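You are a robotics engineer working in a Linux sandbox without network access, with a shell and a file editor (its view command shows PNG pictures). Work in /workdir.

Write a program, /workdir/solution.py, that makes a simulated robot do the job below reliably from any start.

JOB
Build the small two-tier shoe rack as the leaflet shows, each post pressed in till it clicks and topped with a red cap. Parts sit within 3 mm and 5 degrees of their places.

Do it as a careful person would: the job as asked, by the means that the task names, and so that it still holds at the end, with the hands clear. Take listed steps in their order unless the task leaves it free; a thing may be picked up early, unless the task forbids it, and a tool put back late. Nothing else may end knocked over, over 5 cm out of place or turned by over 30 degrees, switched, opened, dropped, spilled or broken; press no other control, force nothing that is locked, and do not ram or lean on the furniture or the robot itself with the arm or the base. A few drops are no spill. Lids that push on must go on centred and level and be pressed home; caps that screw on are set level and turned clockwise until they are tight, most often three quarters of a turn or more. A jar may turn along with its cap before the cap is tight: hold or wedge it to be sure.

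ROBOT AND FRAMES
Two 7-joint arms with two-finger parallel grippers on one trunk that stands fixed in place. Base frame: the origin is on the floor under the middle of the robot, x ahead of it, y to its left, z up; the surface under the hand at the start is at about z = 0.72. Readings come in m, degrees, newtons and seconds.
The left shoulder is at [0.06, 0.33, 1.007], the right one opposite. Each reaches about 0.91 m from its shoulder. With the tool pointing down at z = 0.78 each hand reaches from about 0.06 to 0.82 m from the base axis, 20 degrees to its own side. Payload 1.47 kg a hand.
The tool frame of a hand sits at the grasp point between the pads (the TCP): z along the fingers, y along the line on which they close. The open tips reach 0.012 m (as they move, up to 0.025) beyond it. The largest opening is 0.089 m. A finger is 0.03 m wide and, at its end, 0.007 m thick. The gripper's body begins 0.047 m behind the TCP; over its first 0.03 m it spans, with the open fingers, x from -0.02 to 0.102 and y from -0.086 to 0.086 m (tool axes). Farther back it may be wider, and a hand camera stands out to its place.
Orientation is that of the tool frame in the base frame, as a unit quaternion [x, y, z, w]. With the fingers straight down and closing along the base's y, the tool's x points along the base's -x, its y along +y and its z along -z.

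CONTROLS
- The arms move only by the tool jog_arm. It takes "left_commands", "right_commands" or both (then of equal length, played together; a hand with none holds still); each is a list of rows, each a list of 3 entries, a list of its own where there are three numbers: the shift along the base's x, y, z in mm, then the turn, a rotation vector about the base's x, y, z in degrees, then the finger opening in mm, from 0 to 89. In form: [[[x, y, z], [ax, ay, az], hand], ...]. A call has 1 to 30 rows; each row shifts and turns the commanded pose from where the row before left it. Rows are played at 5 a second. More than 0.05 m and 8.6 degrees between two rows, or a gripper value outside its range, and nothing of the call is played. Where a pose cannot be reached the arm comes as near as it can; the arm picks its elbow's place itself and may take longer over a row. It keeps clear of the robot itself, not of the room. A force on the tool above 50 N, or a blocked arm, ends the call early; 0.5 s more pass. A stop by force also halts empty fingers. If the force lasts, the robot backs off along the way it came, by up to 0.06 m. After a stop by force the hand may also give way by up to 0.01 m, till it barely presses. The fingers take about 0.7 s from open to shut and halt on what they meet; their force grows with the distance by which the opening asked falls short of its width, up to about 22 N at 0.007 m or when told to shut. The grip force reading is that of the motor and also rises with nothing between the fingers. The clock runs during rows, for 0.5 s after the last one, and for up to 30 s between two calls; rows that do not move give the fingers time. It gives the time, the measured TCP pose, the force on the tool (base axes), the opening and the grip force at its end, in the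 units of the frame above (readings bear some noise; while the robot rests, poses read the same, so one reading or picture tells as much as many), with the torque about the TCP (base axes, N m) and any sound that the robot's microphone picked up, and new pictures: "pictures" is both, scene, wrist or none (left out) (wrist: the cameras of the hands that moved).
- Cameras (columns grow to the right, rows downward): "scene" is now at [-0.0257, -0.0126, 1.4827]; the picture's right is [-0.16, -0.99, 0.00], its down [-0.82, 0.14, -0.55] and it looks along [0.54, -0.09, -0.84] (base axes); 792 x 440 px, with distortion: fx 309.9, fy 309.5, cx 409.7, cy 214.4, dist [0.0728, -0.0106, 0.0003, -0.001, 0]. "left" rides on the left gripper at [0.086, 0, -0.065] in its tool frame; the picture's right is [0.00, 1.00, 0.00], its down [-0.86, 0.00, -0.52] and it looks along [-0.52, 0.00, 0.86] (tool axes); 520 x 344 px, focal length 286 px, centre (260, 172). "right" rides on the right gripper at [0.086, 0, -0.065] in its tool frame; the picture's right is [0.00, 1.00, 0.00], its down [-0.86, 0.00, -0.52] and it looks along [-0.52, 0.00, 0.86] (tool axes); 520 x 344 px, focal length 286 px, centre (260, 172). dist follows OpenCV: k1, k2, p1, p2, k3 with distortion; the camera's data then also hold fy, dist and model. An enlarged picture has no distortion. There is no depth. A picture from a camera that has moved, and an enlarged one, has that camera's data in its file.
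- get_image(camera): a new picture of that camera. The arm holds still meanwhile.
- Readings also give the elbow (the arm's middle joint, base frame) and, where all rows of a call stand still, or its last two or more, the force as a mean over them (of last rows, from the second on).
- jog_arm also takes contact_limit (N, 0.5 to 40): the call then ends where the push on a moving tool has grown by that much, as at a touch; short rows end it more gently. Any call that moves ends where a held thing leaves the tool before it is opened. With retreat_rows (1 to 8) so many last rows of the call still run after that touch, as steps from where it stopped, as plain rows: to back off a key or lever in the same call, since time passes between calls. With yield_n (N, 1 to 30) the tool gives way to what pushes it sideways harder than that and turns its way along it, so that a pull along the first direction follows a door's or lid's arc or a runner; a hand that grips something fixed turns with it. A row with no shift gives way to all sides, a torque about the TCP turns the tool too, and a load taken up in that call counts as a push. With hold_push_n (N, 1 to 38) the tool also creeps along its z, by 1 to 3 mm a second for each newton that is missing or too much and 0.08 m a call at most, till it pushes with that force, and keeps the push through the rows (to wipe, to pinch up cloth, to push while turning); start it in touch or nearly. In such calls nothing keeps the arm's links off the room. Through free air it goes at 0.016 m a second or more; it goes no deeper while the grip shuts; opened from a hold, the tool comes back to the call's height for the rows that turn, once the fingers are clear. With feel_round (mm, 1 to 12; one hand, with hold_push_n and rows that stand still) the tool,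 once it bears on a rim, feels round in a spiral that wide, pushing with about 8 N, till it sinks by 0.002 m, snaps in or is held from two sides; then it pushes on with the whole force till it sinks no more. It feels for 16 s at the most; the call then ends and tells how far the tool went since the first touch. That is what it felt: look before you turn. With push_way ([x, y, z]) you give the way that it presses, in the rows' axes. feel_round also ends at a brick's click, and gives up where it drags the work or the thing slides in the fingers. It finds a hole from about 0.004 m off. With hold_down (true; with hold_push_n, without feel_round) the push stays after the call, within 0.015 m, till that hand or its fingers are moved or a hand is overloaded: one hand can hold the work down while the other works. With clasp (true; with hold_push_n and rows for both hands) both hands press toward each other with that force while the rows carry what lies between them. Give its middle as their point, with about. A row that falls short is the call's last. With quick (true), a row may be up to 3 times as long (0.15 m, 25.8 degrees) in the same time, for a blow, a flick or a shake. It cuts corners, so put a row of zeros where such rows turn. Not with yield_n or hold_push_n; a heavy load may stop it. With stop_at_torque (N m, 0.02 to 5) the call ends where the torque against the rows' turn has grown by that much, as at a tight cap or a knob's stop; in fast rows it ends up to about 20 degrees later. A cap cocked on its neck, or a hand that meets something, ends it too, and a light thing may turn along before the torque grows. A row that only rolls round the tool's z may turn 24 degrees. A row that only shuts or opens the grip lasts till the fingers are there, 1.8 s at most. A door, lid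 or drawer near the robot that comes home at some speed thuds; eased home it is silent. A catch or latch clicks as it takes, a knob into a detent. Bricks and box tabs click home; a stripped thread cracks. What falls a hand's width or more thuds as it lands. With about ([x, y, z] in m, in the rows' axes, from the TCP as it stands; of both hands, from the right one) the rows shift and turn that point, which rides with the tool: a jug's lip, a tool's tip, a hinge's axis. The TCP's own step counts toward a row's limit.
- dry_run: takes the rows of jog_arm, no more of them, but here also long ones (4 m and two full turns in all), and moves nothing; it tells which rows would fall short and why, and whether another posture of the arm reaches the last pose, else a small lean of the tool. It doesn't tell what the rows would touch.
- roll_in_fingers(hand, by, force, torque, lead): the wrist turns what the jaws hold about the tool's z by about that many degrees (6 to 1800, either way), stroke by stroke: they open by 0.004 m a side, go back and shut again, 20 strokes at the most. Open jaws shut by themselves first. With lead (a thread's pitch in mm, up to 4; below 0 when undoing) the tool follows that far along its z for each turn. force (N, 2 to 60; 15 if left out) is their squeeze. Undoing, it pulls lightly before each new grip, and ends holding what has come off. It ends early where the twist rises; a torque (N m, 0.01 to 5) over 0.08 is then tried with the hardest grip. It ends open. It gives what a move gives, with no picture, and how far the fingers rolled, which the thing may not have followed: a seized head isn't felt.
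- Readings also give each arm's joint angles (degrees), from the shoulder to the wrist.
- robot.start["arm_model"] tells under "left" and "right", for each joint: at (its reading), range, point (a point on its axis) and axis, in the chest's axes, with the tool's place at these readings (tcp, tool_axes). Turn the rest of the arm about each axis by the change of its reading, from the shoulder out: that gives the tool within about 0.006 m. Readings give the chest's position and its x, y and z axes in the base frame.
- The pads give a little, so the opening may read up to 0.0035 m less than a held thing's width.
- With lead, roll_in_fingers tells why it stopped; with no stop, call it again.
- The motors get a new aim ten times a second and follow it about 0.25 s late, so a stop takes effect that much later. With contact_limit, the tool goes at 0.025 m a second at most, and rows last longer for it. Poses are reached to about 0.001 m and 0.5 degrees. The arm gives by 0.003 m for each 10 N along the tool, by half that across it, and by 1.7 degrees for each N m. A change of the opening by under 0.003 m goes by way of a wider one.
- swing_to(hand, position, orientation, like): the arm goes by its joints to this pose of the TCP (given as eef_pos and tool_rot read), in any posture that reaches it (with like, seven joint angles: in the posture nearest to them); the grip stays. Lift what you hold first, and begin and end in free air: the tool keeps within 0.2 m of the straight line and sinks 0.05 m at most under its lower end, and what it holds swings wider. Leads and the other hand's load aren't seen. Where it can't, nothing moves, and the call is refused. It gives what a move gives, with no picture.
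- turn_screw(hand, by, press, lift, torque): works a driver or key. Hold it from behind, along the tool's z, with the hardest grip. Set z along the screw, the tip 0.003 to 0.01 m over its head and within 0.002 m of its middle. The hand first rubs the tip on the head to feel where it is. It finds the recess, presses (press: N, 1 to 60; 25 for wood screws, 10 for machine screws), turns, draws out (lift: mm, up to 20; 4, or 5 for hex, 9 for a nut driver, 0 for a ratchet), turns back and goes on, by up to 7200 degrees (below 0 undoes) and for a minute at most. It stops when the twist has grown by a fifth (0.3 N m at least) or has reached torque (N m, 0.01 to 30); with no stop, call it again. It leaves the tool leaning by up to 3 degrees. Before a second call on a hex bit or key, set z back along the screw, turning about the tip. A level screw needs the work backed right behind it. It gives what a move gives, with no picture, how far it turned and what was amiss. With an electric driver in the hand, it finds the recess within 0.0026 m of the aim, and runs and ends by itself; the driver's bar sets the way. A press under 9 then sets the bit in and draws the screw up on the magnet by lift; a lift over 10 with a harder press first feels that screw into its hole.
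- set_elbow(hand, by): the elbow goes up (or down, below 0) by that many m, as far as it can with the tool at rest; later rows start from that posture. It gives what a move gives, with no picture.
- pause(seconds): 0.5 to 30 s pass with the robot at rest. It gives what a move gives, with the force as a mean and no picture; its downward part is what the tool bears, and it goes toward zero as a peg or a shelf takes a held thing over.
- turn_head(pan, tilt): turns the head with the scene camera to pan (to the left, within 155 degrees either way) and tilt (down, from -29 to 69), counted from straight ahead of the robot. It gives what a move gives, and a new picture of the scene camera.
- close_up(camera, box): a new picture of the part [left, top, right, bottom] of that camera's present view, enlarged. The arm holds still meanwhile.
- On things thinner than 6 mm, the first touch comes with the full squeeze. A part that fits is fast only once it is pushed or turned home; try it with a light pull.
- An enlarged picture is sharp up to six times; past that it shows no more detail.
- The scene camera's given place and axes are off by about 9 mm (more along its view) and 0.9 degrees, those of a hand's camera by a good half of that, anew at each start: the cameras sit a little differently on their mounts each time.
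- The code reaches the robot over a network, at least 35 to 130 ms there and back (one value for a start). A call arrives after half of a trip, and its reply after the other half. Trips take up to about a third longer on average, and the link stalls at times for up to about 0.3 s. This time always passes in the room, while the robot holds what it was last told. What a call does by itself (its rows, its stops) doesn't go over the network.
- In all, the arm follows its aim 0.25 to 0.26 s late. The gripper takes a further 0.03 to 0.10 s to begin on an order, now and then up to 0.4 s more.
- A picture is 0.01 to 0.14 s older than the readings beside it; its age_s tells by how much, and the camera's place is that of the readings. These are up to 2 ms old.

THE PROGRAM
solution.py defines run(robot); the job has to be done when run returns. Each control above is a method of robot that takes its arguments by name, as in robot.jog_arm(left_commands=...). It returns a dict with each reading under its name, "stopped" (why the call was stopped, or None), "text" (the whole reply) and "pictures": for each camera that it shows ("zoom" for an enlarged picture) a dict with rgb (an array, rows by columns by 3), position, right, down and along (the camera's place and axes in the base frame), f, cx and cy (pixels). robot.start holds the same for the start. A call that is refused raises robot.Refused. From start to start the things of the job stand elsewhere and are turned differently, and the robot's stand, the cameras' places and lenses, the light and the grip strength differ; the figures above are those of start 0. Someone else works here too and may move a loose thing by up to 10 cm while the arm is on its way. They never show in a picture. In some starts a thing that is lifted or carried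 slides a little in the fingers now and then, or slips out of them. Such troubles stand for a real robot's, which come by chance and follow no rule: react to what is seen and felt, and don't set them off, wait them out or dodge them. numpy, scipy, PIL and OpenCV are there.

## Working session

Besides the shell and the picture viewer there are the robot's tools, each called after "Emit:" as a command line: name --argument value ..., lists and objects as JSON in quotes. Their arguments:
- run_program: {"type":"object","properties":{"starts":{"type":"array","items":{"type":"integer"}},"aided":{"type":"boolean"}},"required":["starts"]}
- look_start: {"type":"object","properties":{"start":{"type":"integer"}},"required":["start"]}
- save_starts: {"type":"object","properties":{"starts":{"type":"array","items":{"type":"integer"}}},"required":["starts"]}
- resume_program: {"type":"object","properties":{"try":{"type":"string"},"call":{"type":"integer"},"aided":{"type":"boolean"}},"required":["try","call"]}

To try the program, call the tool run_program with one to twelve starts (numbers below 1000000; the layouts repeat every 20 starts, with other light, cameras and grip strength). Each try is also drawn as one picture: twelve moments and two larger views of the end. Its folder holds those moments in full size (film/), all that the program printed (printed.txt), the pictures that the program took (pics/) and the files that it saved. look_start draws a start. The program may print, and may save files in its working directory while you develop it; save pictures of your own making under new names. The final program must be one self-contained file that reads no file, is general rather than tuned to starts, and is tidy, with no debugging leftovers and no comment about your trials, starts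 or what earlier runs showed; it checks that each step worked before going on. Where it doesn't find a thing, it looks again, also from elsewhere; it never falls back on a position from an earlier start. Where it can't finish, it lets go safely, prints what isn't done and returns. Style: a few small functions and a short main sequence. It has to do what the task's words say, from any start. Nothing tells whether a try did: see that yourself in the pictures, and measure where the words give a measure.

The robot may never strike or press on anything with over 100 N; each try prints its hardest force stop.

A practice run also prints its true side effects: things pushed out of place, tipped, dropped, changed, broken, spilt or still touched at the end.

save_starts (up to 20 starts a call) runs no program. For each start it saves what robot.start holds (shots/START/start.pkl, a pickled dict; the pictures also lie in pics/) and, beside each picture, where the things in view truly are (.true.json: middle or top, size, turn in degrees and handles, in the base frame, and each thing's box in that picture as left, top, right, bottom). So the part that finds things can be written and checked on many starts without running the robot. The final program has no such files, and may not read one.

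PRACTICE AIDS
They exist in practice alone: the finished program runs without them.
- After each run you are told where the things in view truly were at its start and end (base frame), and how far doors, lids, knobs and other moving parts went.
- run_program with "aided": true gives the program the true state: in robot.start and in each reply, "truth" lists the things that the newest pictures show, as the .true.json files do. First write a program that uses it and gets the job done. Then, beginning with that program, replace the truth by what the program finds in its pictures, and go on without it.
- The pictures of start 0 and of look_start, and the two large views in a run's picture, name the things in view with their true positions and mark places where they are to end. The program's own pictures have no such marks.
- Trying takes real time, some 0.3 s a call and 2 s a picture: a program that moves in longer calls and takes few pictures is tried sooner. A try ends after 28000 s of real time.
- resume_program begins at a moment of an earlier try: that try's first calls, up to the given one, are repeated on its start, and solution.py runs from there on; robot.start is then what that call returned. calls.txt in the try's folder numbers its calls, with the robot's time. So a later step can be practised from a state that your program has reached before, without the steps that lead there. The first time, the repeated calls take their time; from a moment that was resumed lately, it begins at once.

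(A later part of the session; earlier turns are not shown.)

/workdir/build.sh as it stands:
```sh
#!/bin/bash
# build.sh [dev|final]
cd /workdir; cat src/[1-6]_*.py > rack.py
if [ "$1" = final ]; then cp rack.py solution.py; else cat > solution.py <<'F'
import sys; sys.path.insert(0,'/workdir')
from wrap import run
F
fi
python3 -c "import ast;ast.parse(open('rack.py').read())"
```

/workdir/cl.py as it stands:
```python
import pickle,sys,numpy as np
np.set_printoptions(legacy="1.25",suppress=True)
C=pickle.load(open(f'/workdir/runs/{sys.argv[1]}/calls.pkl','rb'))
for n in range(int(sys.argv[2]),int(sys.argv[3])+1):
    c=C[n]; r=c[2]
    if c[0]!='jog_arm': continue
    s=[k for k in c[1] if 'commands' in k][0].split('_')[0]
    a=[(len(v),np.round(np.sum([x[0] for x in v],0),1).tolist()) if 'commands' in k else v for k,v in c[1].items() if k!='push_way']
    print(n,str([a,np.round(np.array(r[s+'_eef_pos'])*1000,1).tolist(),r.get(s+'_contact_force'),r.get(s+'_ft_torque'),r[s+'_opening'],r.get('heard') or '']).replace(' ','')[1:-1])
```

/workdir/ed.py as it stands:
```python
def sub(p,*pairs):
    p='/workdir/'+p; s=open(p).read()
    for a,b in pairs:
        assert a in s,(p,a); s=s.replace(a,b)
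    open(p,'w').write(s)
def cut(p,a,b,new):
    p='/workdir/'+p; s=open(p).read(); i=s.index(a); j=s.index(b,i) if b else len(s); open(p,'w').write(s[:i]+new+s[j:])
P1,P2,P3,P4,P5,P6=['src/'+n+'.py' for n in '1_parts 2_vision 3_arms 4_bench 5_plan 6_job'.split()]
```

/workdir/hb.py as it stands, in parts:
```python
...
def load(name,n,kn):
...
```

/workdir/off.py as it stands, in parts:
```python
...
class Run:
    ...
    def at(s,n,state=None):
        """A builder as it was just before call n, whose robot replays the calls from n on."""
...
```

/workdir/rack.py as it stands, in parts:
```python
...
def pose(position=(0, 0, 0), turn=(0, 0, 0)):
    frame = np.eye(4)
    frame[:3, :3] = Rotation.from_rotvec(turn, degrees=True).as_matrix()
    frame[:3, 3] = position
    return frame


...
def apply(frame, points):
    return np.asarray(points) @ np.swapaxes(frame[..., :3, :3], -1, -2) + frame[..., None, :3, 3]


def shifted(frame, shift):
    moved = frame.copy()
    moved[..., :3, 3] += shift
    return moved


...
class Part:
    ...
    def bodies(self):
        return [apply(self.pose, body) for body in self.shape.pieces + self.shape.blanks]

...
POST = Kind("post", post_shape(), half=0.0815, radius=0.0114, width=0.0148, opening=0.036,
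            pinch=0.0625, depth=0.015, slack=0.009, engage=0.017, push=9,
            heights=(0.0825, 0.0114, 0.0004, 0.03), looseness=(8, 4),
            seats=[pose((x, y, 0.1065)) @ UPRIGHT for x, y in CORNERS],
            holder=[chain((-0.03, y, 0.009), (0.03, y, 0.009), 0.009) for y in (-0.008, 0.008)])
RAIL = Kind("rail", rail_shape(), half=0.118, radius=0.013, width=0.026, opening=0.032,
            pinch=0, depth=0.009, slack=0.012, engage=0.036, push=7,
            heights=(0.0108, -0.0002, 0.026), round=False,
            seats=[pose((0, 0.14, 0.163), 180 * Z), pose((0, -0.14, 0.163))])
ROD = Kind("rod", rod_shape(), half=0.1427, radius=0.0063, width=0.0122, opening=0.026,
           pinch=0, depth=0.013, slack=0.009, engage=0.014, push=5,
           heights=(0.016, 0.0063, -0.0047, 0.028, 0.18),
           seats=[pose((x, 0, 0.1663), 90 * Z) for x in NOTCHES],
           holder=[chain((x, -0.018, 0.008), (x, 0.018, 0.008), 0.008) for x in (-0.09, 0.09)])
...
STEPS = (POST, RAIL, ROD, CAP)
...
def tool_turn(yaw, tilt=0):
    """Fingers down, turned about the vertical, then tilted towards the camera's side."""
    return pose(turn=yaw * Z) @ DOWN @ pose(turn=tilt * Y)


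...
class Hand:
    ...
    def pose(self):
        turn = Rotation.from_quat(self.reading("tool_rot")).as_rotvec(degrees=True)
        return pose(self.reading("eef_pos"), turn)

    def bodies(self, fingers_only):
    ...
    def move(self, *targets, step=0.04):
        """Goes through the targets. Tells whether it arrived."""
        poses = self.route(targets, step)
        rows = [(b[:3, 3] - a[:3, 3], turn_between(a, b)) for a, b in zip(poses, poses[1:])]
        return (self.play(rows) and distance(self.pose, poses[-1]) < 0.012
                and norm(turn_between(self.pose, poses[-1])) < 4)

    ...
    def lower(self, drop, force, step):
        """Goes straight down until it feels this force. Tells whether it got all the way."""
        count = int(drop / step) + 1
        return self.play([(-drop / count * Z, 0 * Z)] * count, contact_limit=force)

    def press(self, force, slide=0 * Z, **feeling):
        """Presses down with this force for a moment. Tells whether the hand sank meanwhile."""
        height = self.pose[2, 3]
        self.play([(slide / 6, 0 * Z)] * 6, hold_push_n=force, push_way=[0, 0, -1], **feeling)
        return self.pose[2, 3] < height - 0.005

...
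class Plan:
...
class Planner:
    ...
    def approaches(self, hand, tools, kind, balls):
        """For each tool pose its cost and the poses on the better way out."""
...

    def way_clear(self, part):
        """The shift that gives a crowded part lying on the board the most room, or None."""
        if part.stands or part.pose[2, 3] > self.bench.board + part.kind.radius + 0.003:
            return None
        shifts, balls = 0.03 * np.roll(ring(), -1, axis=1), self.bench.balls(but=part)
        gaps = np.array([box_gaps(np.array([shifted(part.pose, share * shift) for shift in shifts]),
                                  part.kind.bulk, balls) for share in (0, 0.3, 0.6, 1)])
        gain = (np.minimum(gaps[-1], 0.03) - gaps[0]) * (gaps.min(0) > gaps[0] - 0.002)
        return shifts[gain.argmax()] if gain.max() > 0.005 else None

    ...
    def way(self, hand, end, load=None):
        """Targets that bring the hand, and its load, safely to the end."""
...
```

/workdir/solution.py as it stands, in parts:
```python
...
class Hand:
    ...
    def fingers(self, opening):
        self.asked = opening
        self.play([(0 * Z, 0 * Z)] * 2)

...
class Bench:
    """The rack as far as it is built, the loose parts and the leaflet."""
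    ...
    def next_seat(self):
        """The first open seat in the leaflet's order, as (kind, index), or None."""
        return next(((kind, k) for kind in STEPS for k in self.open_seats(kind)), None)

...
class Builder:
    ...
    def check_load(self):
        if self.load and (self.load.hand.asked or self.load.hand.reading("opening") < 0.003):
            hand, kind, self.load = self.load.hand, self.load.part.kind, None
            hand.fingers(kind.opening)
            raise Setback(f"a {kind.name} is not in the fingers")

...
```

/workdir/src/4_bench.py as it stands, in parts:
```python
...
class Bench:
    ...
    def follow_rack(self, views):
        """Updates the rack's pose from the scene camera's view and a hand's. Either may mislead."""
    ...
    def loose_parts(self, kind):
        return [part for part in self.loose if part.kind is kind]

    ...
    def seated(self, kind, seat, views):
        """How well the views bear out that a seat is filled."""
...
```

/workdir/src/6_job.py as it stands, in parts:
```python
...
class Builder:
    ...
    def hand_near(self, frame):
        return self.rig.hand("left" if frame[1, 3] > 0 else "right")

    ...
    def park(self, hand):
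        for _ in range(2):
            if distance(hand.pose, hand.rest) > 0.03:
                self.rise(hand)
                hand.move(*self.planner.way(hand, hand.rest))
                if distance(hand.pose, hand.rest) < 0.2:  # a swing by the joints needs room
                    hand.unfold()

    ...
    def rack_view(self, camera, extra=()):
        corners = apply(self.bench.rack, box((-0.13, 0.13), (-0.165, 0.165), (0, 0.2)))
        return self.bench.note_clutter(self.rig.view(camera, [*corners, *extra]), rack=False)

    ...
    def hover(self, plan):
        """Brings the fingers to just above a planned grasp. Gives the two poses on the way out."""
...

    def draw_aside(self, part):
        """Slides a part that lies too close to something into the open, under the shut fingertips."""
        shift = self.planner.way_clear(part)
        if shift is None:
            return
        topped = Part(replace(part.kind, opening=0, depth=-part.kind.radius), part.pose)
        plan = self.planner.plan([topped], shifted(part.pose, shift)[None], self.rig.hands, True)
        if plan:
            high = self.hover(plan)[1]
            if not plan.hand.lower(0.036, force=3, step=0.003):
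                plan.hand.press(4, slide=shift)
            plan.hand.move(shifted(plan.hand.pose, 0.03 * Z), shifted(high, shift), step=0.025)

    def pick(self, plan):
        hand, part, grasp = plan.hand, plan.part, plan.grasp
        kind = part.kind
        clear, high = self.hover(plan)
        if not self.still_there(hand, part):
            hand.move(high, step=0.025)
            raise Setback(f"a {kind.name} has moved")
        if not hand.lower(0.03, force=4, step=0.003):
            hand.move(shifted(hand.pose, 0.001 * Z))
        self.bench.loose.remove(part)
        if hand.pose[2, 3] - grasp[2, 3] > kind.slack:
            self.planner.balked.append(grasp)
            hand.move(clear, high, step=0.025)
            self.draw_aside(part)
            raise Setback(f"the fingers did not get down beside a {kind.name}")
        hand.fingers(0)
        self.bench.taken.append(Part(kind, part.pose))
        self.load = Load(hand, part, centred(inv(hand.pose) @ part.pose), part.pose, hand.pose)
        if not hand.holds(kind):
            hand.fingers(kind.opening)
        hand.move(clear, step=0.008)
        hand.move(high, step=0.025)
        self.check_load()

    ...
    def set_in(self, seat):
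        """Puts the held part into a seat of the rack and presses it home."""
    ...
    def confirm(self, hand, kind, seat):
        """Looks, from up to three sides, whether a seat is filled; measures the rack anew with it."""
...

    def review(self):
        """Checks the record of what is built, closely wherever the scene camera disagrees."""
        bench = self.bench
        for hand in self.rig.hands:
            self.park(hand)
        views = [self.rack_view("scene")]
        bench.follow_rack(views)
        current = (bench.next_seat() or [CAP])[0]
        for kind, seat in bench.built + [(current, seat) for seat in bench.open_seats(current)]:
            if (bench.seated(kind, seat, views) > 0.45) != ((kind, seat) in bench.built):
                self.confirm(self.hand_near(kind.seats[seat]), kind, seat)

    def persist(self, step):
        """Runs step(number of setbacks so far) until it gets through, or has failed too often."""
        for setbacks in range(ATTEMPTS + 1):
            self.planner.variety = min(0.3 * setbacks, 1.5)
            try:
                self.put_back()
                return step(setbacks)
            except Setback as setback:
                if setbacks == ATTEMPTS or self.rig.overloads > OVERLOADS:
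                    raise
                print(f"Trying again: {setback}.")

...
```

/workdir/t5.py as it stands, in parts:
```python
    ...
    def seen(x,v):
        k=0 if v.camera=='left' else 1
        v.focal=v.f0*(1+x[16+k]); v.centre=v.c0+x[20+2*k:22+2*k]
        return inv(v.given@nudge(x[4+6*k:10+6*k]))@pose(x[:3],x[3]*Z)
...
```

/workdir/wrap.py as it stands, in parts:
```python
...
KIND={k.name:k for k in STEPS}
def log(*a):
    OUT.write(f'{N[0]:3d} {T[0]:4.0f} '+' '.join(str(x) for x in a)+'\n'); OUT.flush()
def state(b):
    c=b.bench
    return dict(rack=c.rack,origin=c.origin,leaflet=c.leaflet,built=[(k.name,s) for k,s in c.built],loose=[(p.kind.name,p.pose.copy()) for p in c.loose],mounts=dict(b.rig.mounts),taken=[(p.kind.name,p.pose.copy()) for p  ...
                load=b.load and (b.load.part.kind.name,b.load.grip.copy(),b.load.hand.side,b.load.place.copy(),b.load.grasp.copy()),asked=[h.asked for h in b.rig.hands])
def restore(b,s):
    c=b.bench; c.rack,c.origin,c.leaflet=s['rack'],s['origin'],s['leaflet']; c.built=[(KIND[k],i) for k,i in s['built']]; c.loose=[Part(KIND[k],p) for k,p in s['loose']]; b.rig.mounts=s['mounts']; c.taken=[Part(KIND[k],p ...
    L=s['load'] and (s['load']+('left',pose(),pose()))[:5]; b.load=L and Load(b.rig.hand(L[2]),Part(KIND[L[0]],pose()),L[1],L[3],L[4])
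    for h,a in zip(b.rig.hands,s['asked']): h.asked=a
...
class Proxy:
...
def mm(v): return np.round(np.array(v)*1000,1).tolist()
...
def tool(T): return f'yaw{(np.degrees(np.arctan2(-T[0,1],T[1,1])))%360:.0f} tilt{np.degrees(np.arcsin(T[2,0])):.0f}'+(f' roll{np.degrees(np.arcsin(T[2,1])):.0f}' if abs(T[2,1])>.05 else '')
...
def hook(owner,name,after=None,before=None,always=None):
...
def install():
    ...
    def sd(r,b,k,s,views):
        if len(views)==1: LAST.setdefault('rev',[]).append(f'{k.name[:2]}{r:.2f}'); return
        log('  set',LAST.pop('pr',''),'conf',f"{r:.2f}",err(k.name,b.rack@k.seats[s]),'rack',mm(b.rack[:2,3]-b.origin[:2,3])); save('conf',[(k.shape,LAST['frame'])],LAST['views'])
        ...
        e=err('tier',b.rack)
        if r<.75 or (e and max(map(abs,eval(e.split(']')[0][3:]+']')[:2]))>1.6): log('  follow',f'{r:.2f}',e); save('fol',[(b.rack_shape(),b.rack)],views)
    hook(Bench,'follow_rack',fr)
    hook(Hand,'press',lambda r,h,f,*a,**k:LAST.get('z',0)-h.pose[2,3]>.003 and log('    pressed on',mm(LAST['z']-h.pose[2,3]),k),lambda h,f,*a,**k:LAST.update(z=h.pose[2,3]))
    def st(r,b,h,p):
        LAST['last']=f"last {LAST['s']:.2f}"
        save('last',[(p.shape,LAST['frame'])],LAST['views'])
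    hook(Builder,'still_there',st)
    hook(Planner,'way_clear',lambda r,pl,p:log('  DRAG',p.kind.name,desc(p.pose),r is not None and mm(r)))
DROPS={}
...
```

View /workdir/m.jpg

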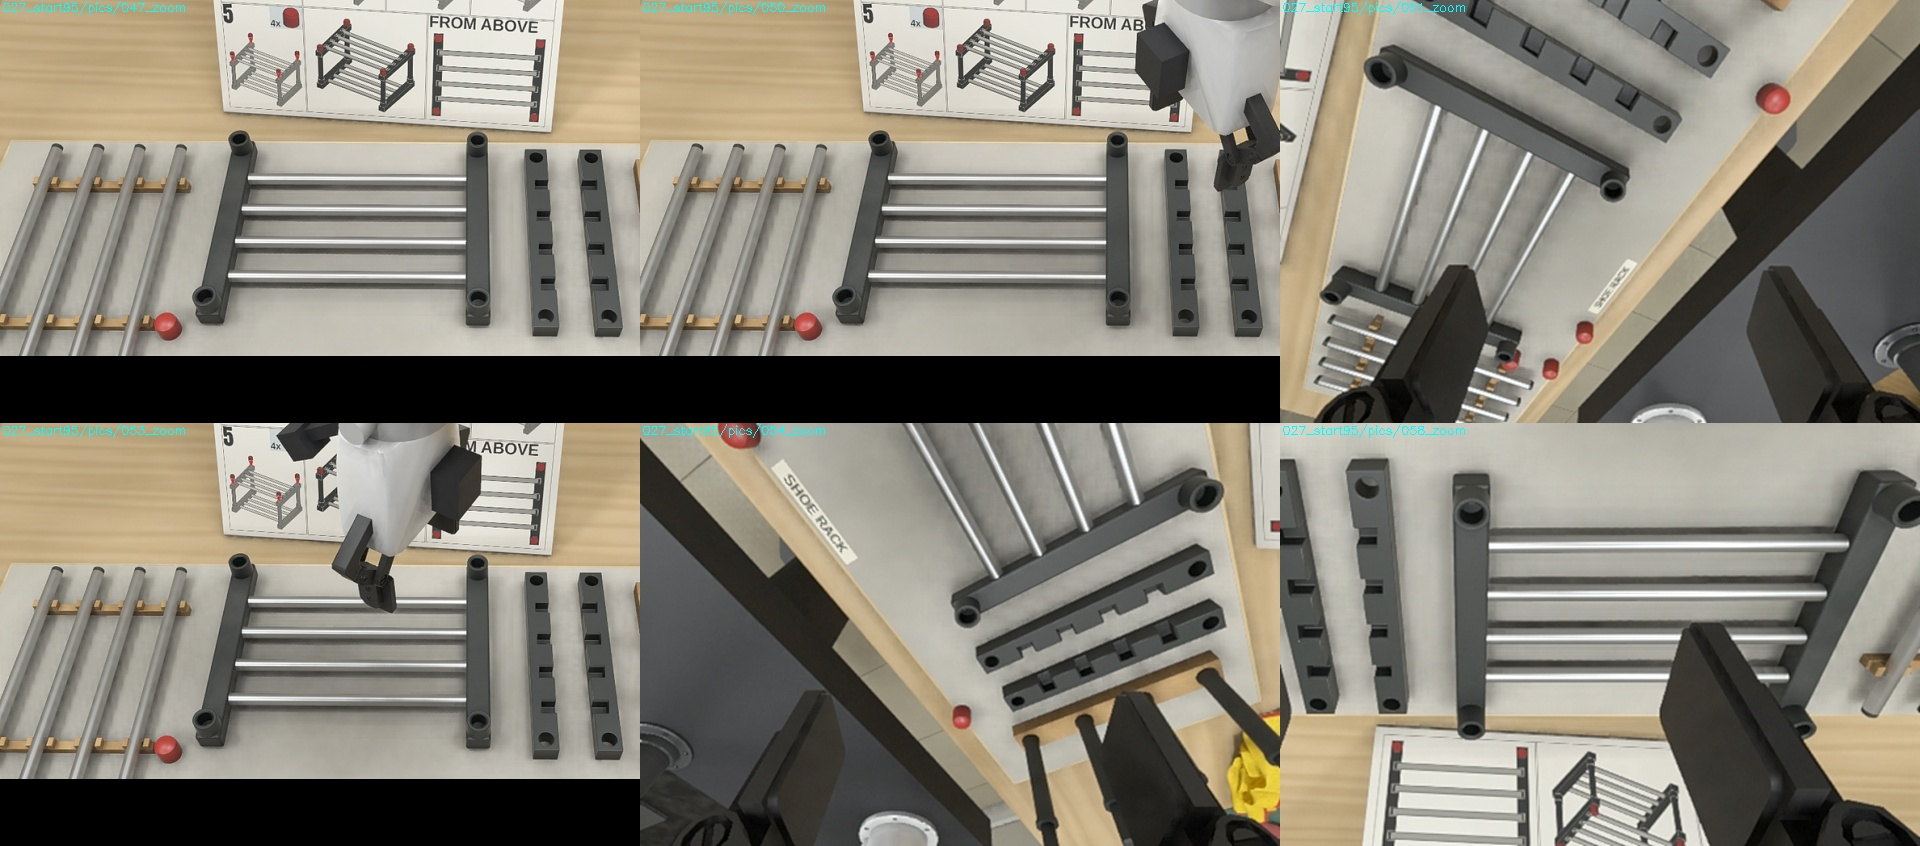

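```bash
cd /workdir; cat > e.py <<'F'
from ed import *
cut(P6,"    def draw_aside(self, part):","    def pick(self, plan):",'''    def press_on(self, part, force, shift=0 * Z):
        """Presses and slides the shut fingertips on a part's top. Tells whether it was at that height."""
        top = np.vstack(part.bodies())[:, 2].max()
        topped = Part(replace(part.kind, opening=0, pinch=0, depth=part.pose[2, 3] - top), part.pose)
        plan = self.planner.plan([topped], shifted(part.pose, shift)[None], self.rig.hands, rough=True)
        if not plan:
            return False
        hand, high = plan.hand, self.hover(plan)[1]
        touched = not hand.lower(0.035, force=3, step=0.002)
        while touched and hand.press(force, slide=shift):
            shift = 0 * Z
        level = hand.pose[2, 3] < plan.grasp[2, 3] + 0.0025
        hand.move(shifted(hand.pose, (high[2, 3] - hand.pose[2, 3]) * Z), step=0.025)
        return touched and level

    def draw_aside(self, part):
        """Slides a part that lies too close to something into the open, if there is a way."""
        shift = self.planner.way_clear(part)
        if shift is not None:
            self.press_on(part, 4, shift)

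''')
cut(P6,"    def review(self):","    def persist(self",'''    def review(self):
        """Checks the record of what is built: from afar, then closely, and in doubt by touch."""
        bench = self.bench
        for hand in self.rig.hands:
            self.park(hand)
        views = [self.rack_view("scene")]
        bench.follow_rack(views)
        for kind, seat in bench.uppermost():
            if bench.seated(kind, seat, views) < 0.45:
                self.confirm(self.hand_near(kind.seats[seat]), kind, seat)
        while bench.doubtful:
            kind, seat = bench.doubtful.pop()
            if self.press_on(Part(kind, bench.rack @ kind.seats[seat]), kind.push):
                bench.built.append((kind, seat))

''')
F
grep -n "def confirm" -A16 src/6_job.py; python3 - <<'F'
import pickle,glob,collections
c=collections.Counter()
for d in glob.glob('/workdir/runs/025_*'):
    C=pickle.load(open(d+'/calls.pkl','rb'))
    for name,k,r,st in C:
        if r.get('heard') and st: c[(st['load'] and st['load'][0],str(r['heard']),'push' if 'hold_push_n' in k else 'lower' if 'contact_limit' in k else 'move')]+=1
print(c)
F
```

```text
368:    def confirm(self, hand, kind, seat):
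369-        """Looks, from up to three sides, whether a seat is filled; measures the rack anew with it."""
370-        bench, entry = self.bench, (kind, seat)
371-        bench.built += [entry] * (entry not in bench.built)
372-        point = (bench.rack @ kind.seats[seat])[:3, 3] - 0.04 * Z * (kind is POST)
373-        for turn in (0, 120, 120):
374-            hand = self.face(hand, point, pose(turn=turn * Z) @ hand.pose) or hand
375-            views = [self.rack_view("scene"), self.rack_view(hand.side)]
376-            if bench.follow_rack(views) > 0.8:
377-                bench.calibrate(views, {"scene": (0.001, 0.1)}, FLAT_SLACK, (0.002, 0.0012))
378-            if bench.seated(kind, seat, views) > 0.5:
379-                return True
380-        bench.built.remove(entry)
381-        return False
382-
383-    def add_part(self, kind, seat):
384-        """Takes one part a stage further: into its seat or, where need be, to a better place."""
Counter({('post', 'snap', 'push'): 40, ('post', 'snap', 'lower'): 8, ('rail', 'thud', 'move'): 1})
```

```bash
cd /workdir; cat >> e.py <<'F'
sub(P6,("""        bench.built += [entry] * (entry not in bench.built)
""","""        bench.built += [entry] * (entry not in bench.built)
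        bench.doubtful.discard(entry)
"""),
("""        bench.built.remove(entry)
        return False
""","""        bench.built.remove(entry)
        bench.doubtful.add(entry)
        return False
"""),
("""        self.set_in(seat)
        if not self.confirm""","""        self.bench.doubtful.add((kind, seat))
        self.set_in(seat)
        if not self.confirm"""))
sub(P4,("""        self.rack = None     # the lower tier's pose
        self.origin = None   # its pose when first seen
        self.leaflet = None
        self.built = []      # (kind, index of its seat)
        self.loose = []
        self.taken = []      # parts as they lay when they were picked up
        self.refuted = []    # finds that a close look did not bear out
""","""        self.rack = None       # the lower tier's pose
        self.origin = None     # its pose when first seen
        self.leaflet = None
        self.built = []        # (kind, index of its seat)
        self.doubtful = set()  # the same, where a part was brought but not seen to sit
        self.loose = []
        self.taken = []        # parts as they lay when they were picked up
        self.refuted = []      # finds that a close look did not bear out
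"""),
("""    def built_parts(self):
""","""    def uppermost(self):
        \"\"\"The filled seats whose parts are not yet held in place by later ones.\"\"\"
        kinds = [kind for kind, _ in self.built]
        return [(kind, k) for kind, k in self.built if {POST: RAIL, RAIL: ROD}.get(kind) not in kinds]

    def built_parts(self):
"""))
F
python3 e.py; ./build.sh dev; python3 - <<'F'
import pickle,glob,collections
c=collections.Counter()
for d in glob.glob('/workdir/runs/02[45]_*'):
    C=pickle.load(open(d+'/calls.pkl','rb'))
    for i,(name,k,r,st) in enumerate(C):
        if r.get('heard')=='snap': c[(k.get('hold_push_n'),k.get('contact_limit'))]+=1
print(c)
F
python3 cl.py 025_start80 62 70; cat harness.py
```

```text
Counter({(9, None): 74, (None, 8): 18})
62 [(13,[0.0,0.0,-12.0]),7],[574.4,110.2,921.2],[0.4,-0.5,-0.1],[-0.01,-0.03,0.01],0.0148,''
63 [(6,[0.0,0.0,-10.0]),8],[573.9,111.0,912.3],[1.3,-1.0,1.7],[-0.15,-0.11,0.0],0.0148,''
64 [(6,[0.0,0.0,0.0]),9],[574.4,110.7,911.1],[-0.3,-4.0,8.4],[-0.12,0.15,0.04],0.0148,'snap'
65 [(1,[0.0,0.0,1.8])],[574.4,110.6,911.1],[0.1,-3.4,5.8],[-0.1,0.07,0.05],0.0148,''
66 [(2,[0.0,0.0,0.0])],[574.4,110.5,911.1],[0.7,0.1,0.2],[-0.01,-0.02,0.02],0.0355,''
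67 [(4,[-0.5,-0.5,59.0])],[573.2,109.5,966.2],[-0.2,0.2,-1.4],[-0.01,0.01,-0.02],0.0355,''
68 [(3,[9.4,15.8,34.7])],[583.0,128.6,1001.9],[-0.2,0.3,-0.2],[0.01,-0.01,0.02],0.0886,''
import sys,os; sys.path.insert(0,'/workdir')
import wrap,numpy as np
from wrap import run
s=int(os.getcwd().split('start')[-1]); rng=np.random.default_rng(s)
PH=[(2,.6),(2,1.0),(3,.15),(3,.3),(3,.3),(3,.5),(3,.75),(3,1.0)]
for k,n,c in ((('post',5,2),('rail',2,1),('cap',4,1)) if s%2==0 else (('rail',2,1),('rod',5,2),('cap',5,2))):
    wrap.DROPS[k]=[(int(i)+1,PH[rng.integers(len(PH))]) for i in rng.choice(n,c,replace=False)]
```

```bash
cd /workdir; python3 - <<'F'
s=open('wrap.py').read()
s=s.replace("    hook(Planner,'way_clear'","""    hook(Builder,'press_on',lambda r,b,p,f,*a:log('  FELT',p.kind.name,r,LAST.pop('lvl','')))
    hook(Hand,'press',lambda r,h,f,*a,**k:LAST.update(lvl=mm(h.pose[2,3])))
    hook(Planner,'way_clear'""")
s=s.replace("built=[(k.name,s) for k,s in c.built],","built=[(k.name,s) for k,s in c.built],doubtful=[(k.name,s) for k,s in c.doubtful],")
s=s.replace("c.loose=[Part(KIND[k],p) for k,p in s['loose']];","c.loose=[Part(KIND[k],p) for k,p in s['loose']]; c.doubtful={(KIND[k],i) for k,i in s.get('doubtful',[])};")
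open('wrap.py','w').write(s)
F
cat > harness2.py <<'F'
import sys,os; sys.path.insert(0,'/workdir')
import wrap,rack,numpy as np
from wrap import *
s=int(os.getcwd().split('start')[-1]); seen=set()
si=Builder.slides_in; sd=Bench.seated; blind=set()
def slides_in(b,tool,feel):
    e=b.bench.next_seat()
    if e not in seen and e[1]==s%2:
        seen.add(e); log('LETGO',e); b.load.hand.fingers(e[0].opening); b.check_load()
    if e not in seen and e[1]==(1-s%2): seen.add(e); blind.add(e); log('BLIND',e)
    return si(b,tool,feel)
def seated(b,k,seat,views):
    r=sd(b,k,seat,views)
    if (k,seat) in blind and len(views)==1: blind.discard((k,seat))
    return 0 if (k,seat) in blind and len(views)>1 else r
Builder.slides_in=slides_in; Bench.seated=seated
F
cp harness2.py solution.py
```

```text
(no output)
```

Emit:
run_program --starts '[95,93,88]'

```text
start 95: the program ran to its end; ended at 961 s after 621 calls; force stops 0; side effects: none; picture: runs/028_start95/film.png
truly, at the start (base frame, m): notched rail middle [0.46, -0.09, 0.742], turned -90.0 degrees; notched rail middle [0.46, -0.155, 0.742], turned 90.0 degrees; steel rod middle [0.44, 0.336, 0.747], turned 0.0 degrees; steel rod middle [0.44, 0.386, 0.747], turned 0.0 degrees; steel rod middle [0.44, 0.436, 0.747], turned 0.0 degrees; steel rod middle [0.44, 0.486, 0.747], turned 0.0 degrees; red end cap middle [0.288, 0.295, 0.742], turned -60.0 degrees; red end cap middle [0.282, 0.2, 0.742], turned 0.0 degrees; red end cap middle [0.346, 0.303, 0.742], turned -95.0 degrees; red end cap middle [0.28, -0.155, 0.742], turned -102.0 degrees; round post middle [0.34, -0.225, 0.813], turned -90.0 degrees; round post middle [0.41, -0.225, 0.813], turned -90.0 degrees; round post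 middle [0.48, -0.225, 0.813], turned -90.0 degrees; round post middle [0.55, -0.225, 0.813], turned -90.0 degrees; lower tier middle [0.47, 0.12, 0.752], turned -90.0 degrees; shoe rack work board middle [0.44, 0.12, 0.734], turned -90.0 degrees
truly, at the end (base frame, m): notched rail middle [0.47, 0.26, 0.894], turned -90.0 degrees; notched rail middle [0.471, -0.02, 0.894], turned 90.0 degrees; steel rod middle [0.405, 0.118, 0.898], turned -90.0 degrees; steel rod middle [0.537, 0.119, 0.898], turned -90.0 degrees; steel rod middle [0.493, 0.119, 0.898], turned -90.0 degrees; steel rod middle [0.449, 0.119, 0.898], turned -90.0 degrees; red end cap middle [0.576, -0.02, 0.917], turned 0.0 degrees; red end cap middle [0.575, 0.26, 0.917], turned -180.0 degrees; red end cap middle [0.367, -0.021, 0.917], turned -169.0 degrees; red end cap middle [0.365, 0.259, 0.917], turned -51.0 degrees; round post middle [0.365, 0.259, 0.838], turned -75.0 degrees; round post middle [0.575, 0.26, 0.838], turned -89.0 degrees; round post middle [0.366, -0.021, 0.838], turned -89.0 degrees
Trying again: a post does not sit in its place.
Trying again: a post is not in the fingers.
Trying again: a rail does not sit in its place.
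Trying again: a rail is not in the fingers.
Trying again: a rod does not sit in its place.
Trying again: a rod is not in the fingers.
Trying again: a cap has moved.
Trying again: a cap does not sit in its place.
Trying again: a cap is not in the fingers.
The shoe rack is built.

start 93: the program ran to its end; ended at 1458 s after 610 calls; force stops 2, the hardest at 62 N; side effects: none; picture: runs/028_start93/film.png
truly, at the start (base frame, m): notched rail middle [0.61, -0.19, 0.742], turned -90.0 degrees; notched rail middle [0.543, -0.395, 0.742], turned -76.0 degrees; steel rod middle [0.59, 0.236, 0.747], turned 0.0 degrees; steel rod middle [0.59, 0.286, 0.747], turned 0.0 degrees; steel rod middle [0.59, 0.336, 0.747], turned 0.0 degrees; steel rod middle [0.59, 0.386, 0.747], turned 0.0 degrees; red end cap middle [0.473, 0.062, 0.742], turned -132.0 degrees; red end cap middle [0.429, -0.179, 0.742], turned -115.0 degrees; red end cap middle [0.436, 0.015, 0.742], turned -27.0 degrees; red end cap middle [0.445, -0.086, 0.742], turned 46.0 degrees; round post middle [0.49, -0.325, 0.813], turned -90.0 degrees; round post middle [0.56, -0.325, 0.813], turned -90.0 degrees; round post middle [0.63, -0.325, 0.813], turned -90.0 degrees; round post middle [0.7, -0.325, 0.813], turned -90.0 degrees; lower tier middle [0.62, 0.02, 0.752], turned -90.0 degrees; shoe rack work board middle [0.59, 0.02, 0.734], turned -90.0 degrees
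truly, at the end (base frame, m): notched rail middle [0.61, -0.19, 0.742], turned -90.0 degrees; notched rail middle [0.543, -0.395, 0.742], turned -76.0 degrees; steel rod middle [0.577, 0.236, 0.747], turned 0.0 degrees; steel rod middle [0.587, 0.285, 0.747], turned 1.0 degrees; steel rod middle [0.605, 0.335, 0.747], turned 1.0 degrees; steel rod middle [0.59, 0.385, 0.747], turned 1.0 degrees; red end cap middle [0.473, 0.062, 0.742], turned -132.0 degrees; red end cap middle [0.429, -0.179, 0.742], turned -115.0 degrees; red end cap middle [0.436, 0.015, 0.742], turned -27.0 degrees; red end cap middle [0.445, -0.086, 0.742], turned 46.0 degrees; round post middle [0.674, 0.387, 0.862], turned -20.0 degrees; round post middle [0.483, 0.299, 0.856], turned -34.0 degrees; round post middle [0.51, -0.26, 0.742], turned 91.0 degrees; round post middle [0.7, -0.325, 0.813], turned -90.0 degrees
Trying again: a post does not sit in its place.
Trying again: a post is not where it was.
Trying again: the hand did not get where it should.
Trying again: the hand did not get where it should.
Trying again: the hand met something.
Trying again: a post is not where it was.
Trying again: a post is not where it was.
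Trying again: the hand met something.
Trying again: a post is not in the fingers.
Trying again: the rack is not to be seen.
Trying again: the rack is not to be seen.
Trying again: the rack is not to be seen.
Trying again: the rack is not to be seen.
Trying again: the rack is not to be seen.
Trying again: the rack is not to be seen.
Trying again: the rack is not to be seen.
Trying again: the rack is not to be seen.
Trying again: the rack is not to be seen.
Trying again: the rack is not to be seen.
Trying again: the rack is not to be seen.
Trying again: the rack is not to be seen.
Trying again: the rack is not to be seen.
Trying again: the rack is not to be seen.
Trying again: the rack is not to be seen.
Trying again: the rack is not to be seen.
Trying again: the rack is not to be seen.
Trying again: the rack is not to be seen.
Stopped: the rack is not to be seen.
Not fitted: 4 post(s), 2 rail(s), 4 rod(s), 4 cap(s)

start 88: the program ran to its end; ended at 944 s after 602 calls; force stops 0; side effects: none; picture: runs/028_start88/film.png
truly, at the start (base frame, m): notched rail middle [0.41, -0.14, 0.742], turned -90.0 degrees; notched rail middle [0.41, -0.205, 0.742], turned 90.0 degrees; steel rod middle [0.39, 0.286, 0.747], turned 0.0 degrees; steel rod middle [0.39, 0.336, 0.747], turned 0.0 degrees; steel rod middle [0.39, 0.386, 0.747], turned 0.0 degrees; steel rod middle [0.39, 0.436, 0.747], turned 0.0 degrees; red end cap middle [0.227, 0.155, 0.742], turned -1.0 degrees; red end cap middle [0.252, 0.061, 0.742], turned 152.0 degrees; red end cap middle [0.251, 0.006, 0.742], turned -5.0 degrees; red end cap middle [0.298, -0.319, 0.742], turned 162.0 degrees; round post middle [0.29, -0.275, 0.813], turned -90.0 degrees; round post middle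 [0.36, -0.275, 0.813], turned -90.0 degrees; round post middle [0.43, -0.275, 0.813], turned -90.0 degrees; round post middle [0.5, -0.275, 0.813], turned -90.0 degrees; lower tier middle [0.42, 0.07, 0.752], turned -90.0 degrees; shoe rack work board middle [0.39, 0.07, 0.734], turned -90.0 degrees
truly, at the end (base frame, m): notched rail middle [0.42, 0.209, 0.894], turned -90.0 degrees; notched rail middle [0.419, -0.07, 0.894], turned 90.0 degrees; steel rod middle [0.354, 0.07, 0.898], turned -90.0 degrees; steel rod middle [0.486, 0.069, 0.898], turned -90.0 degrees; steel rod middle [0.441, 0.07, 0.898], turned -90.0 degrees; steel rod middle [0.397, 0.07, 0.898], turned -90.0 degrees; red end cap middle [0.524, -0.071, 0.917], turned 43.0 degrees; red end cap middle [0.525, 0.209, 0.917], turned -139.0 degrees; red end cap middle [0.315, 0.209, 0.917], turned 83.0 degrees; red end cap middle [0.315, -0.07, 0.917], turned 72.0 degrees; round post middle [0.315, 0.21, 0.838], turned -60.0 degrees; round post middle [0.525, 0.209, 0.838], turned -96.0 degrees; round post middle [0.314, -0.07, 0.838], turned -30.0 degrees; round post middle [0.524, -0.071, 0.838], turned -16.0 degrees; yellow duster middle [0.535, -0.498, 0.74], its own corners [[0.58, -0.402, 0.73], [0.55, -0.488, 0.72], [0.507, -0.59, 0.729], [0.526, -0.608, 0.747]], 19% lying open
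Trying again: a post is not in the fingers.
Trying again: a post does not sit in its place.
Trying again: a rail is not in the fingers.
Trying again: a rail does not sit in its place.
Trying again: a rod is not in the fingers.
Trying again: a rod does not sit in its place.
Trying again: a cap is not in the fingers.
Trying again: a cap does not sit in its place.
The shoe rack is built.
```

```bash
cd /workdir; ./lg.sh 028_start93 40 330 90; ./lg.sh 028_start95 0 0 60 | grep -v survey;  ./lg.sh 028_start88 0 0 60 | grep -v survey
```

```text
== runs/028_start93
 43 99 PICK post 0 left 2.41 [490,-325,813] el90 yaw120 tilt24 look 0.97 
 56 122 picked last 0.88 0.0149
 60 126 held 0.96 0.86 slid [-0.2,-0.2,0.3] 0.1 yaw165 tilt23
 65 131 BLIND (post,0)
 71 142 short left [-1.2,0.0,-5.6] 0.2 J[2,26,15,92,-9,40,5]
 74 143 set True [0.3,0.2,-0.2] F[-0.8,0.9,7.7] conf 0.00 rack [0.5,0.3]
 77 147 set conf 0.00 rack [0.2,-0.1]
 81 156 set conf 0.00 rack [0.6,-0.4]
 81 156 SETBACK a post does not sit in its place
 92 180 FELT post False 913.9
116 263 survey left +post[611,289] missing [0,0,0,0]
120 274 SETBACK a post is not where it was
120 274 [611,289,731] az176.3 el6 look 0.32 
145 355 survey left +post[573,340] missing [0,0,0,0]
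151 370 PICK post 0 right 7.06 [630,-325,814] el90 yaw270 tilt60 via [511,-261,742] az-179.7 el0 look 0.96 
163 397 picked last 0.91 0.0151
169 410 touch 760.2 3
179 436 PICK post 0 left 3.47 [512,-256,743] az-179.6 el0 yaw180 tilt44 look 0.99 
190 455 picked last 0.98 0.0149
194 459 held 0.97 0.07 slid [-0.5,-0.4,-0.4] -0.1 yaw45 tilt-46
202 473 pressed on 15.3 {}
203 475 pressed on 9.6 {}
203 475 pressed False [1.6,-1.8,-25.2] F[-3.0,-0.9,18.5]
204 479 short left [-1.7,1.3,-12.7] 0.9 J[-2,39,45,81,-74,78,-77]
208 480 held 0.98 0.85 slid [1.3,0.0,0.1] 0.6 yaw45 tilt-46
216 497 pressed on 12.2 {}
217 499 pressed on 13.7 {}
217 499 pressed False [-0.6,-2.3,-25.9] F[0.8,-3.3,8.0]
218 502 short left [-0.6,1.3,-6.0] 0.6 J[-2,38,43,81,-73,82,-74]
222 514 follow 0.35 
223 514 held 0.99 0.13 slid [0.0,0.1,-0.1] 0.6 yaw292 tilt-46
225 523 short left [1.9,-0.5,4.5] 0.6 J[-39,37,45,96,29,38,91]
228 526 SETBACK the hand did not get where it should
229 527 short left [-4.4,0.8,-13.8] 1.7 J[-39,33,44,93,29,46,96]
235 540 touch 761.3 3
241 552 follow 0.64 
248 565 touch 966.2 3
250 567 short left [-1.1,0.5,-4.3] 0.5 J[8,39,1,62,-1,79,38]
250 567 FELT post False 965.4
257 582 PICK post 0 left 3.59 [511,-257,743] az-179.9 el0 yaw180 tilt36 look 0.96 
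267 599 picked last 0.98 0.0149
270 604 follow 0.74 
271 604 held 1.00 0.93 slid [0.7,-0.2,0.5] 0.2 yaw45 tilt-54
279 618 pressed on 3.7 {}
280 620 pressed False [2.2,-1.3,-4.4] F[0.0,-0.8,16.9]
281 624 short left [-2.1,1.7,-13.6] 1.0 J[-16,27,48,100,-80,71,-71]
284 625 follow 0.72 
285 625 held 0.95 0.07 slid [0.5,-0.1,-0.0] 0.1 yaw45 tilt-54
292 642 pressed on 7.6 {}
293 644 pressed False [1.2,-2.8,-9.0] F[-3.2,0.5,18.3]
294 647 short left [-1.2,3.0,-12.1] 0.7 J[-18,23,46,103,-77,71,-69]
298 659 follow 0.44 
299 659 held 0.95 0.11 slid [-0.6,0.0,0.7] 0.3 yaw306 tilt-54
306 675 touch 917.7 8
308 678 pressed on 4.3 {'slide': array([-0.00128, 0.00032, 0. ])}
310 682 pressed False [0.8,0.6,2.5] F[-4.3,-1.6,16.8]
311 685 short left [-1.5,-0.4,-9.6] 1.3 J[-120,-26,97,118,88,68,71]
314 686 follow 0.56 
315 686 held 0.95 0.87 slid [-1.6,0.1,2.6] -2.4 yaw313 tilt-54
317 692 short left [1.3,2.3,5.4] 0.9 J[-134,-34,108,116,94,73,62]
318 692 short left [1.1,1.1,3.7] 0.7 J[-134,-34,108,116,94,73,62]
320 694 SETBACK the hand did not get where it should
321 695 short left [-3.1,-1.8,-16.0] 2.2 J[-126,-29,100,114,86,72,70]
327 709 touch 762.2 3
== runs/028_start95
 63 123 BLIND (post,0)
 72 135 set True [0.7,-0.5,-0.4] F[-1.1,1.5,8.2] conf 0.00 rack [0.9,0.3]
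 75 139 set conf 0.00 rack [0.4,-0.7]
 78 146 set conf 0.00 rack [1.1,-0.3]
 78 146 SETBACK a post does not sit in its place
 88 171 touch 943.4 3
 90 174 FELT post True 943.3
114 204 LETGO (post,1)
116 207 SETBACK a post is not in the fingers
126 224 touch 944.6 3
128 227 FELT post True 943.5
224 356 BLIND (rail,0)
233 369 set True [0.6,-0.1,-1.2] F[-1.7,1.5,6.6] conf 0.00 rack [0.6,-0.5]
236 374 set conf 0.00 rack [1.2,-0.6]
240 382 set conf 0.00 rack [0.6,0.0]
240 382 SETBACK a rail does not sit in its place
249 400 touch 929.3 3
251 403 FELT rail True 929.3
251 403 review po0.60
276 438 LETGO (rail,1)
278 440 SETBACK a rail is not in the fingers
288 461 touch 929.4 3
290 463 FELT rail True 929.3
316 499 BLIND (rod,0)
318 504 touch 908.7 4
325 510 set True [0.7,-0.7,0.7] F[-1.5,-0.2,4.3] conf 0.00 rack [0.5,-0.2]
328 515 set conf 0.00 rack [0.2,-0.6]
331 520 set conf 0.00 rack [0.9,-0.7]
331 520 SETBACK a rod does not sit in its place
341 539 touch 928.3 3
343 542 FELT rod True 928.1
366 573 LETGO (rod,1)
368 575 SETBACK a rod is not in the fingers
378 595 touch 928.1 3
380 598 FELT rod True 927.8
380 598 review ro0.56
404 631 touch 921.6 3
405 632 pressed on 12.3 {}
446 688 review ro0.63 ro0.67 ro0.64 ro0.57
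460 709 SETBACK a cap has moved
462 713 review ro0.63 ro0.63 ro0.68 ro0.61
489 757 BLIND (cap,0)
498 768 set True [0.5,-0.3,0.1] F[-3.9,1.2,11.1] conf 0.00 rack [0.8,-0.3]
501 773 set conf 0.00 rack [1.5,-0.8]
505 781 set conf 0.00 rack [1.5,-0.4]
505 781 SETBACK a cap does not sit in its place
515 803 touch 953.5 3
517 805 FELT cap True 952.9
517 805 review ro0.59 ro0.63 ro0.64 ro0.63
538 838 LETGO (cap,1)
540 840 SETBACK a cap is not in the fingers
550 857 touch 953.5 3
552 860 FELT cap True 953.2
552 860 review ro0.63 ro0.61 ro0.64 ro0.64
610 944 touch 946.2 8
611 946 pressed on 11.3 {}
618 953 set True [-0.5,0.1,1.4] F[-2.7,3.1,11.3] conf 0.64 rack [0.7,-0.8]
621 961 review ro0.59 ro0.64 ro0.61 ro0.61
621 961 END real 860 cpu 101
== runs/028_start88
 64 130 LETGO (post,0)
 66 132 SETBACK a post is not in the fingers
 77 152 touch 944.3 3
 79 155 FELT post True 943.5
104 191 BLIND (post,1)
113 203 set True [-0.3,0.5,0.2] F[-0.2,-0.7,9.5] conf 0.00 rack [-0.8,-0.7]
116 208 set conf 0.00 rack [-0.5,-0.9]
119 214 set conf 0.00 rack [-1.1,-1.0]
119 214 SETBACK a post does not sit in its place
129 235 touch 943.6 3
131 238 FELT post True 943.5
223 365 LETGO (rail,0)
225 367 SETBACK a rail is not in the fingers
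233 384 touch 929.5 3
235 387 FELT rail True 929.4
235 387 review po0.57 po0.64
258 418 BLIND (rail,1)
259 421 touch 943.7 5
260 423 pressed on 11.5 {}
261 425 pressed on 17.6 {}
262 426 pressed on 4.4 {}
268 432 set True [-0.7,-0.2,-1.2] F[0.6,-0.8,4.5] conf 0.00 rack [-0.3,-0.8]
271 437 set conf 0.00 rack [-0.0,-0.6]
275 445 set conf 0.00 rack [-0.3,-0.5]
275 445 SETBACK a rail does not sit in its place
284 465 touch 929.3 3
286 467 FELT rail True 929.1
313 503 LETGO (rod,0)
315 505 SETBACK a rod is not in the fingers
325 526 touch 928.2 3
327 529 FELT rod True 928.0
348 558 BLIND (rod,1)
357 569 set True [0.7,0.3,-1.0] F[-2.0,0.7,6.0] conf 0.00 rack [-1.0,-0.7]
360 574 set conf 0.00 rack [-1.0,-0.9]
363 581 set conf 0.00 rack [-0.7,-0.5]
363 581 SETBACK a rod does not sit in its place
373 604 touch 928.3 3
375 607 FELT rod True 928.0
375 607 review ro0.61
432 685 touch 911.5 4
441 697 review ro0.64 ro0.64 ro0.67
468 736 LETGO (cap,0)
470 738 SETBACK a cap is not in the fingers
480 758 touch 953.3 3
482 760 FELT cap True 953.0
482 760 review ro0.64 ro0.64 ro0.64
506 794 BLIND (cap,1)
507 797 touch 942.4 8
508 799 pressed on 11.0 {}
515 806 set True [0.5,-0.5,0.6] F[-5.2,2.6,8.7] conf 0.00 rack [-1.5,-1.9]
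518 810 set conf 0.00 rack [-1.1,-1.4]
522 818 set conf 0.00 rack [-1.1,-1.0]
522 818 SETBACK a cap does not sit in its place
531 838 touch 953.5 3
533 841 FELT cap True 953.2
533 841 review ro0.61 ro0.64 ro0.67
551 870 follow 0.75 
552 870 held 0.85 1.00 slid [-0.1,0.1,-2.8] -0.0 yaw179 tilt0
557 878 touch 943.4 8
558 880 pressed on 7.1 {}
```

```bash
cd /workdir; cat > e.py <<'F'
from ed import *
cut(P6,'''        top = np.vstack(part.bodies())[:, 2].max()
        topped''','''        if not plan:
            return False
        hand, high''','''        plan = self.planner.touch(part, shift, self.rig.hands)
''')
sub(P5,("""    def way_clear(self, part):""",'''    def touch(self, part, shift, hands):
        """The best way to set the shut fingertips on a part's top and slide them, or None."""
        shut, balls = Part(replace(part.kind, opening=0), part.pose), self.bench.balls(but=part)
        top, tools, extra = np.vstack(part.bodies())[:, 2].max(), [], []
        for along, yaw, tilt in product((0, 0.2, -0.2, 0.4, -0.4), range(0, 360, 15), (0, 15, 30, 45)):
            spot = (*apply(part.pose, [along * part.kind.half * X])[0, :2], top)
            tools.append(shifted(tool_turn(yaw, tilt), spot) @ pose((0.014 * (tilt > 0), 0, -0.025)))
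            extra.append(2 * abs(along))
        tools, options = np.array(tools), []
        for hand in hands:
            costs = extra + sum(self.approaches(hand, shifted(tools, way), shut.kind, balls)[0]
                                for way in (0 * Z, shift))
            options.append(Plan(costs.min(), hand, shut, tools[costs.argmin()]))
        best = min(options, key=lambda option: option.cost)
        return best if np.isfinite(best.cost) else None

    def way_clear(self, part):'''))
F
python3 e.py; ./build.sh dev; cat > t29.py <<'F'
from off import *
import glob
for tilt in (15,30):
    T=tool_turn(0,tilt); print(tilt,[apply(T,[(x,0,.025)])[0,2].round(4) for x in (-.015,.015)])
for run in ['025_start%d'%s for s in (80,81,87,88,89,90,91,92,98)]+['028_start93','028_start95']:
    r=Run(run); b=r.at(42); b.bench.loose=[]; out=[]; t=time.time()
    for k in STEPS:
        for s in range(len(k.seats)):
            pl=b.planner.touch(Part(k,b.bench.rack@k.seats[s]),0*Z,b.rig.hands)
            out.append(f"{pl.cost:.1f}/{np.degrees(np.arcsin(pl.grasp[2,0])):.0f}" if pl else 'NONE'); b.bench.built.append((k,s))
    print(run,mm(b.bench.rack[:2,3]),*out,round(time.time()-t))
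r=Run('025_start87'); b=r.at(233)
p=b.bench.loose_parts(RAIL)[0]; b.bench.loose.remove(p); s=b.planner.way_clear(p); t=time.time()
pl=b.planner.touch(p,s,b.rig.hands); print(pl.cost,pl.hand.side,tool(pl.grasp),mm(pl.grasp[:3,3]),time.time()-t)
F
python3 t29.py
```

```text
Still running in the background as job /tmp/bash_jobs.1000/36a9f8d25064 (pid 10006).
```

```bash
cd /workdir; cat /tmp/bash_jobs.1000/36a9f8d25064/stdout; kill -- -$(cat /tmp/bash_jobs.1000/36a9f8d25064/pid); nproc
```

```text
2
```

```bash
cd /workdir; cat > e.py <<'F'
from ed import *
cut(P5,"    def touch(self","    def way_clear(self",'''    def touch(self, part, shift, hands):
        """The best way to set the shut fingertips on a part's top and slide them, or None."""
        shut, balls = Part(replace(part.kind, opening=0), part.pose), self.bench.balls(but=part)
        top = np.vstack(part.bodies())[:, 2].max()
        for along, tilt in product((0, 0.25, -0.25), (0, 15, 30, 45)):
            spot = (*apply(part.pose, [along * part.kind.half * X])[0, :2], top)
            tools = np.array([shifted(tool_turn(yaw, tilt), spot) for yaw in range(0, 360, 15)])
            tools = tools @ pose((0.014 * (tilt > 0), 0, -0.025))  # their lowest edge goes there
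            costs = np.array([np.maximum(*(self.approaches(hand, shifted(tools, way), shut.kind, balls)[0]
                                           for way in (0 * Z, shift))) for hand in hands])
            if costs.min() < 3:
                hand, best = np.unravel_index(costs.argmin(), costs.shape)
                return Plan(costs.min(), hands[hand], shut, tools[best])
        return None

''')
F
python3 e.py; ./build.sh dev; timeout 550 python3 -u t29.py
```

```text
15 [-0.028, -0.0203]
30 [-0.0292, -0.0142]
025_start80 [469.4, -29.8] 0.2/-0 0.1/-0 0.1/-0 0.1/-0 0.1/-0 0.1/-0 0.2/-0 0.1/-0 0.1/-0 0.1/-0 1.1/-0 1.0/-0 1.1/-0 1.0/-0 3
025_start81 [470.1, 120.4] 0.1/-0 0.1/-0 0.2/-0 0.1/-0 0.1/-0 0.1/-0 0.1/-0 0.1/-0 0.1/-0 0.1/-0 1.1/-0 1.0/-0 1.1/-0 1.0/-0 3
025_start87 [420.0, 70.2] 0.1/-0 0.1/-0 0.1/-0 0.1/-0 0.1/-0 0.1/-0 0.1/-0 0.1/-0 0.1/-0 0.1/-0 1.1/-0 1.0/-0 1.1/-0 1.0/-0 3
025_start88 [419.7, 69.6] 0.1/-0 0.1/-0 0.1/-0 0.1/-0 0.1/-0 0.1/-0 0.1/-0 0.1/-0 0.1/-0 0.1/-0 1.1/-0 1.0/-0 1.1/-0 1.0/-0 3
025_start89 [620.4, 20.0] 0.6/15 0.1/-0 0.6/15 0.1/-0 0.2/-0 0.2/-0 0.6/15 0.2/-0 0.2/-0 0.2/-0 1.5/15 1.1/-0 1.5/15 1.1/-0 3
025_start90 [420.4, 21.0] 0.1/-0 0.1/-0 0.1/-0 0.1/-0 0.1/-0 0.1/-0 0.1/-0 0.1/-0 0.1/-0 0.1/-0 1.1/-0 1.0/-0 1.1/-0 1.0/-0 4
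025_start91 [419.7, 19.8] 0.1/-0 0.1/-0 0.1/-0 0.1/-0 0.1/-0 0.1/-0 0.1/-0 0.1/-0 0.1/-0 0.1/-0 1.1/-0 1.0/-0 1.1/-0 1.0/-0 4
025_start92 [420.3, 19.7] 0.1/-0 0.1/-0 0.1/-0 0.1/-0 0.1/-0 0.1/-0 0.1/-0 0.1/-0 0.1/-0 0.1/-0 1.1/-0 1.0/-0 1.1/-0 1.0/-0 4
025_start98 [519.4, 20.0] 0.2/-0 0.1/-0 0.2/-0 0.1/-0 0.1/-0 0.1/-0 0.2/-0 0.2/-0 0.1/-0 0.1/-0 1.1/-0 1.0/-0 1.1/-0 1.0/-0 3
028_start93 [619.9, 19.5] 0.5/15 0.1/-0 0.6/15 0.1/-0 0.2/-0 0.2/-0 0.6/15 0.2/-0 0.2/-0 0.2/-0 1.5/15 1.1/-0 1.5/15 1.1/-0 2
028_start95 [469.9, 119.8] 0.1/-0 0.1/-0 0.2/-0 0.1/-0 0.1/-0 0.1/-0 0.1/-0 0.1/-0 0.1/-0 0.1/-0 1.1/-0 1.0/-0 1.1/-0 1.0/-0 3
  0    0   DRAG rail [366, -107, 741] az179.4 el-0 [21.2, -21.2, 0.0]
1.4361721277682373 left yaw15 tilt15 [358.8, -108.8, 780.3] 0.7757930755615234
```

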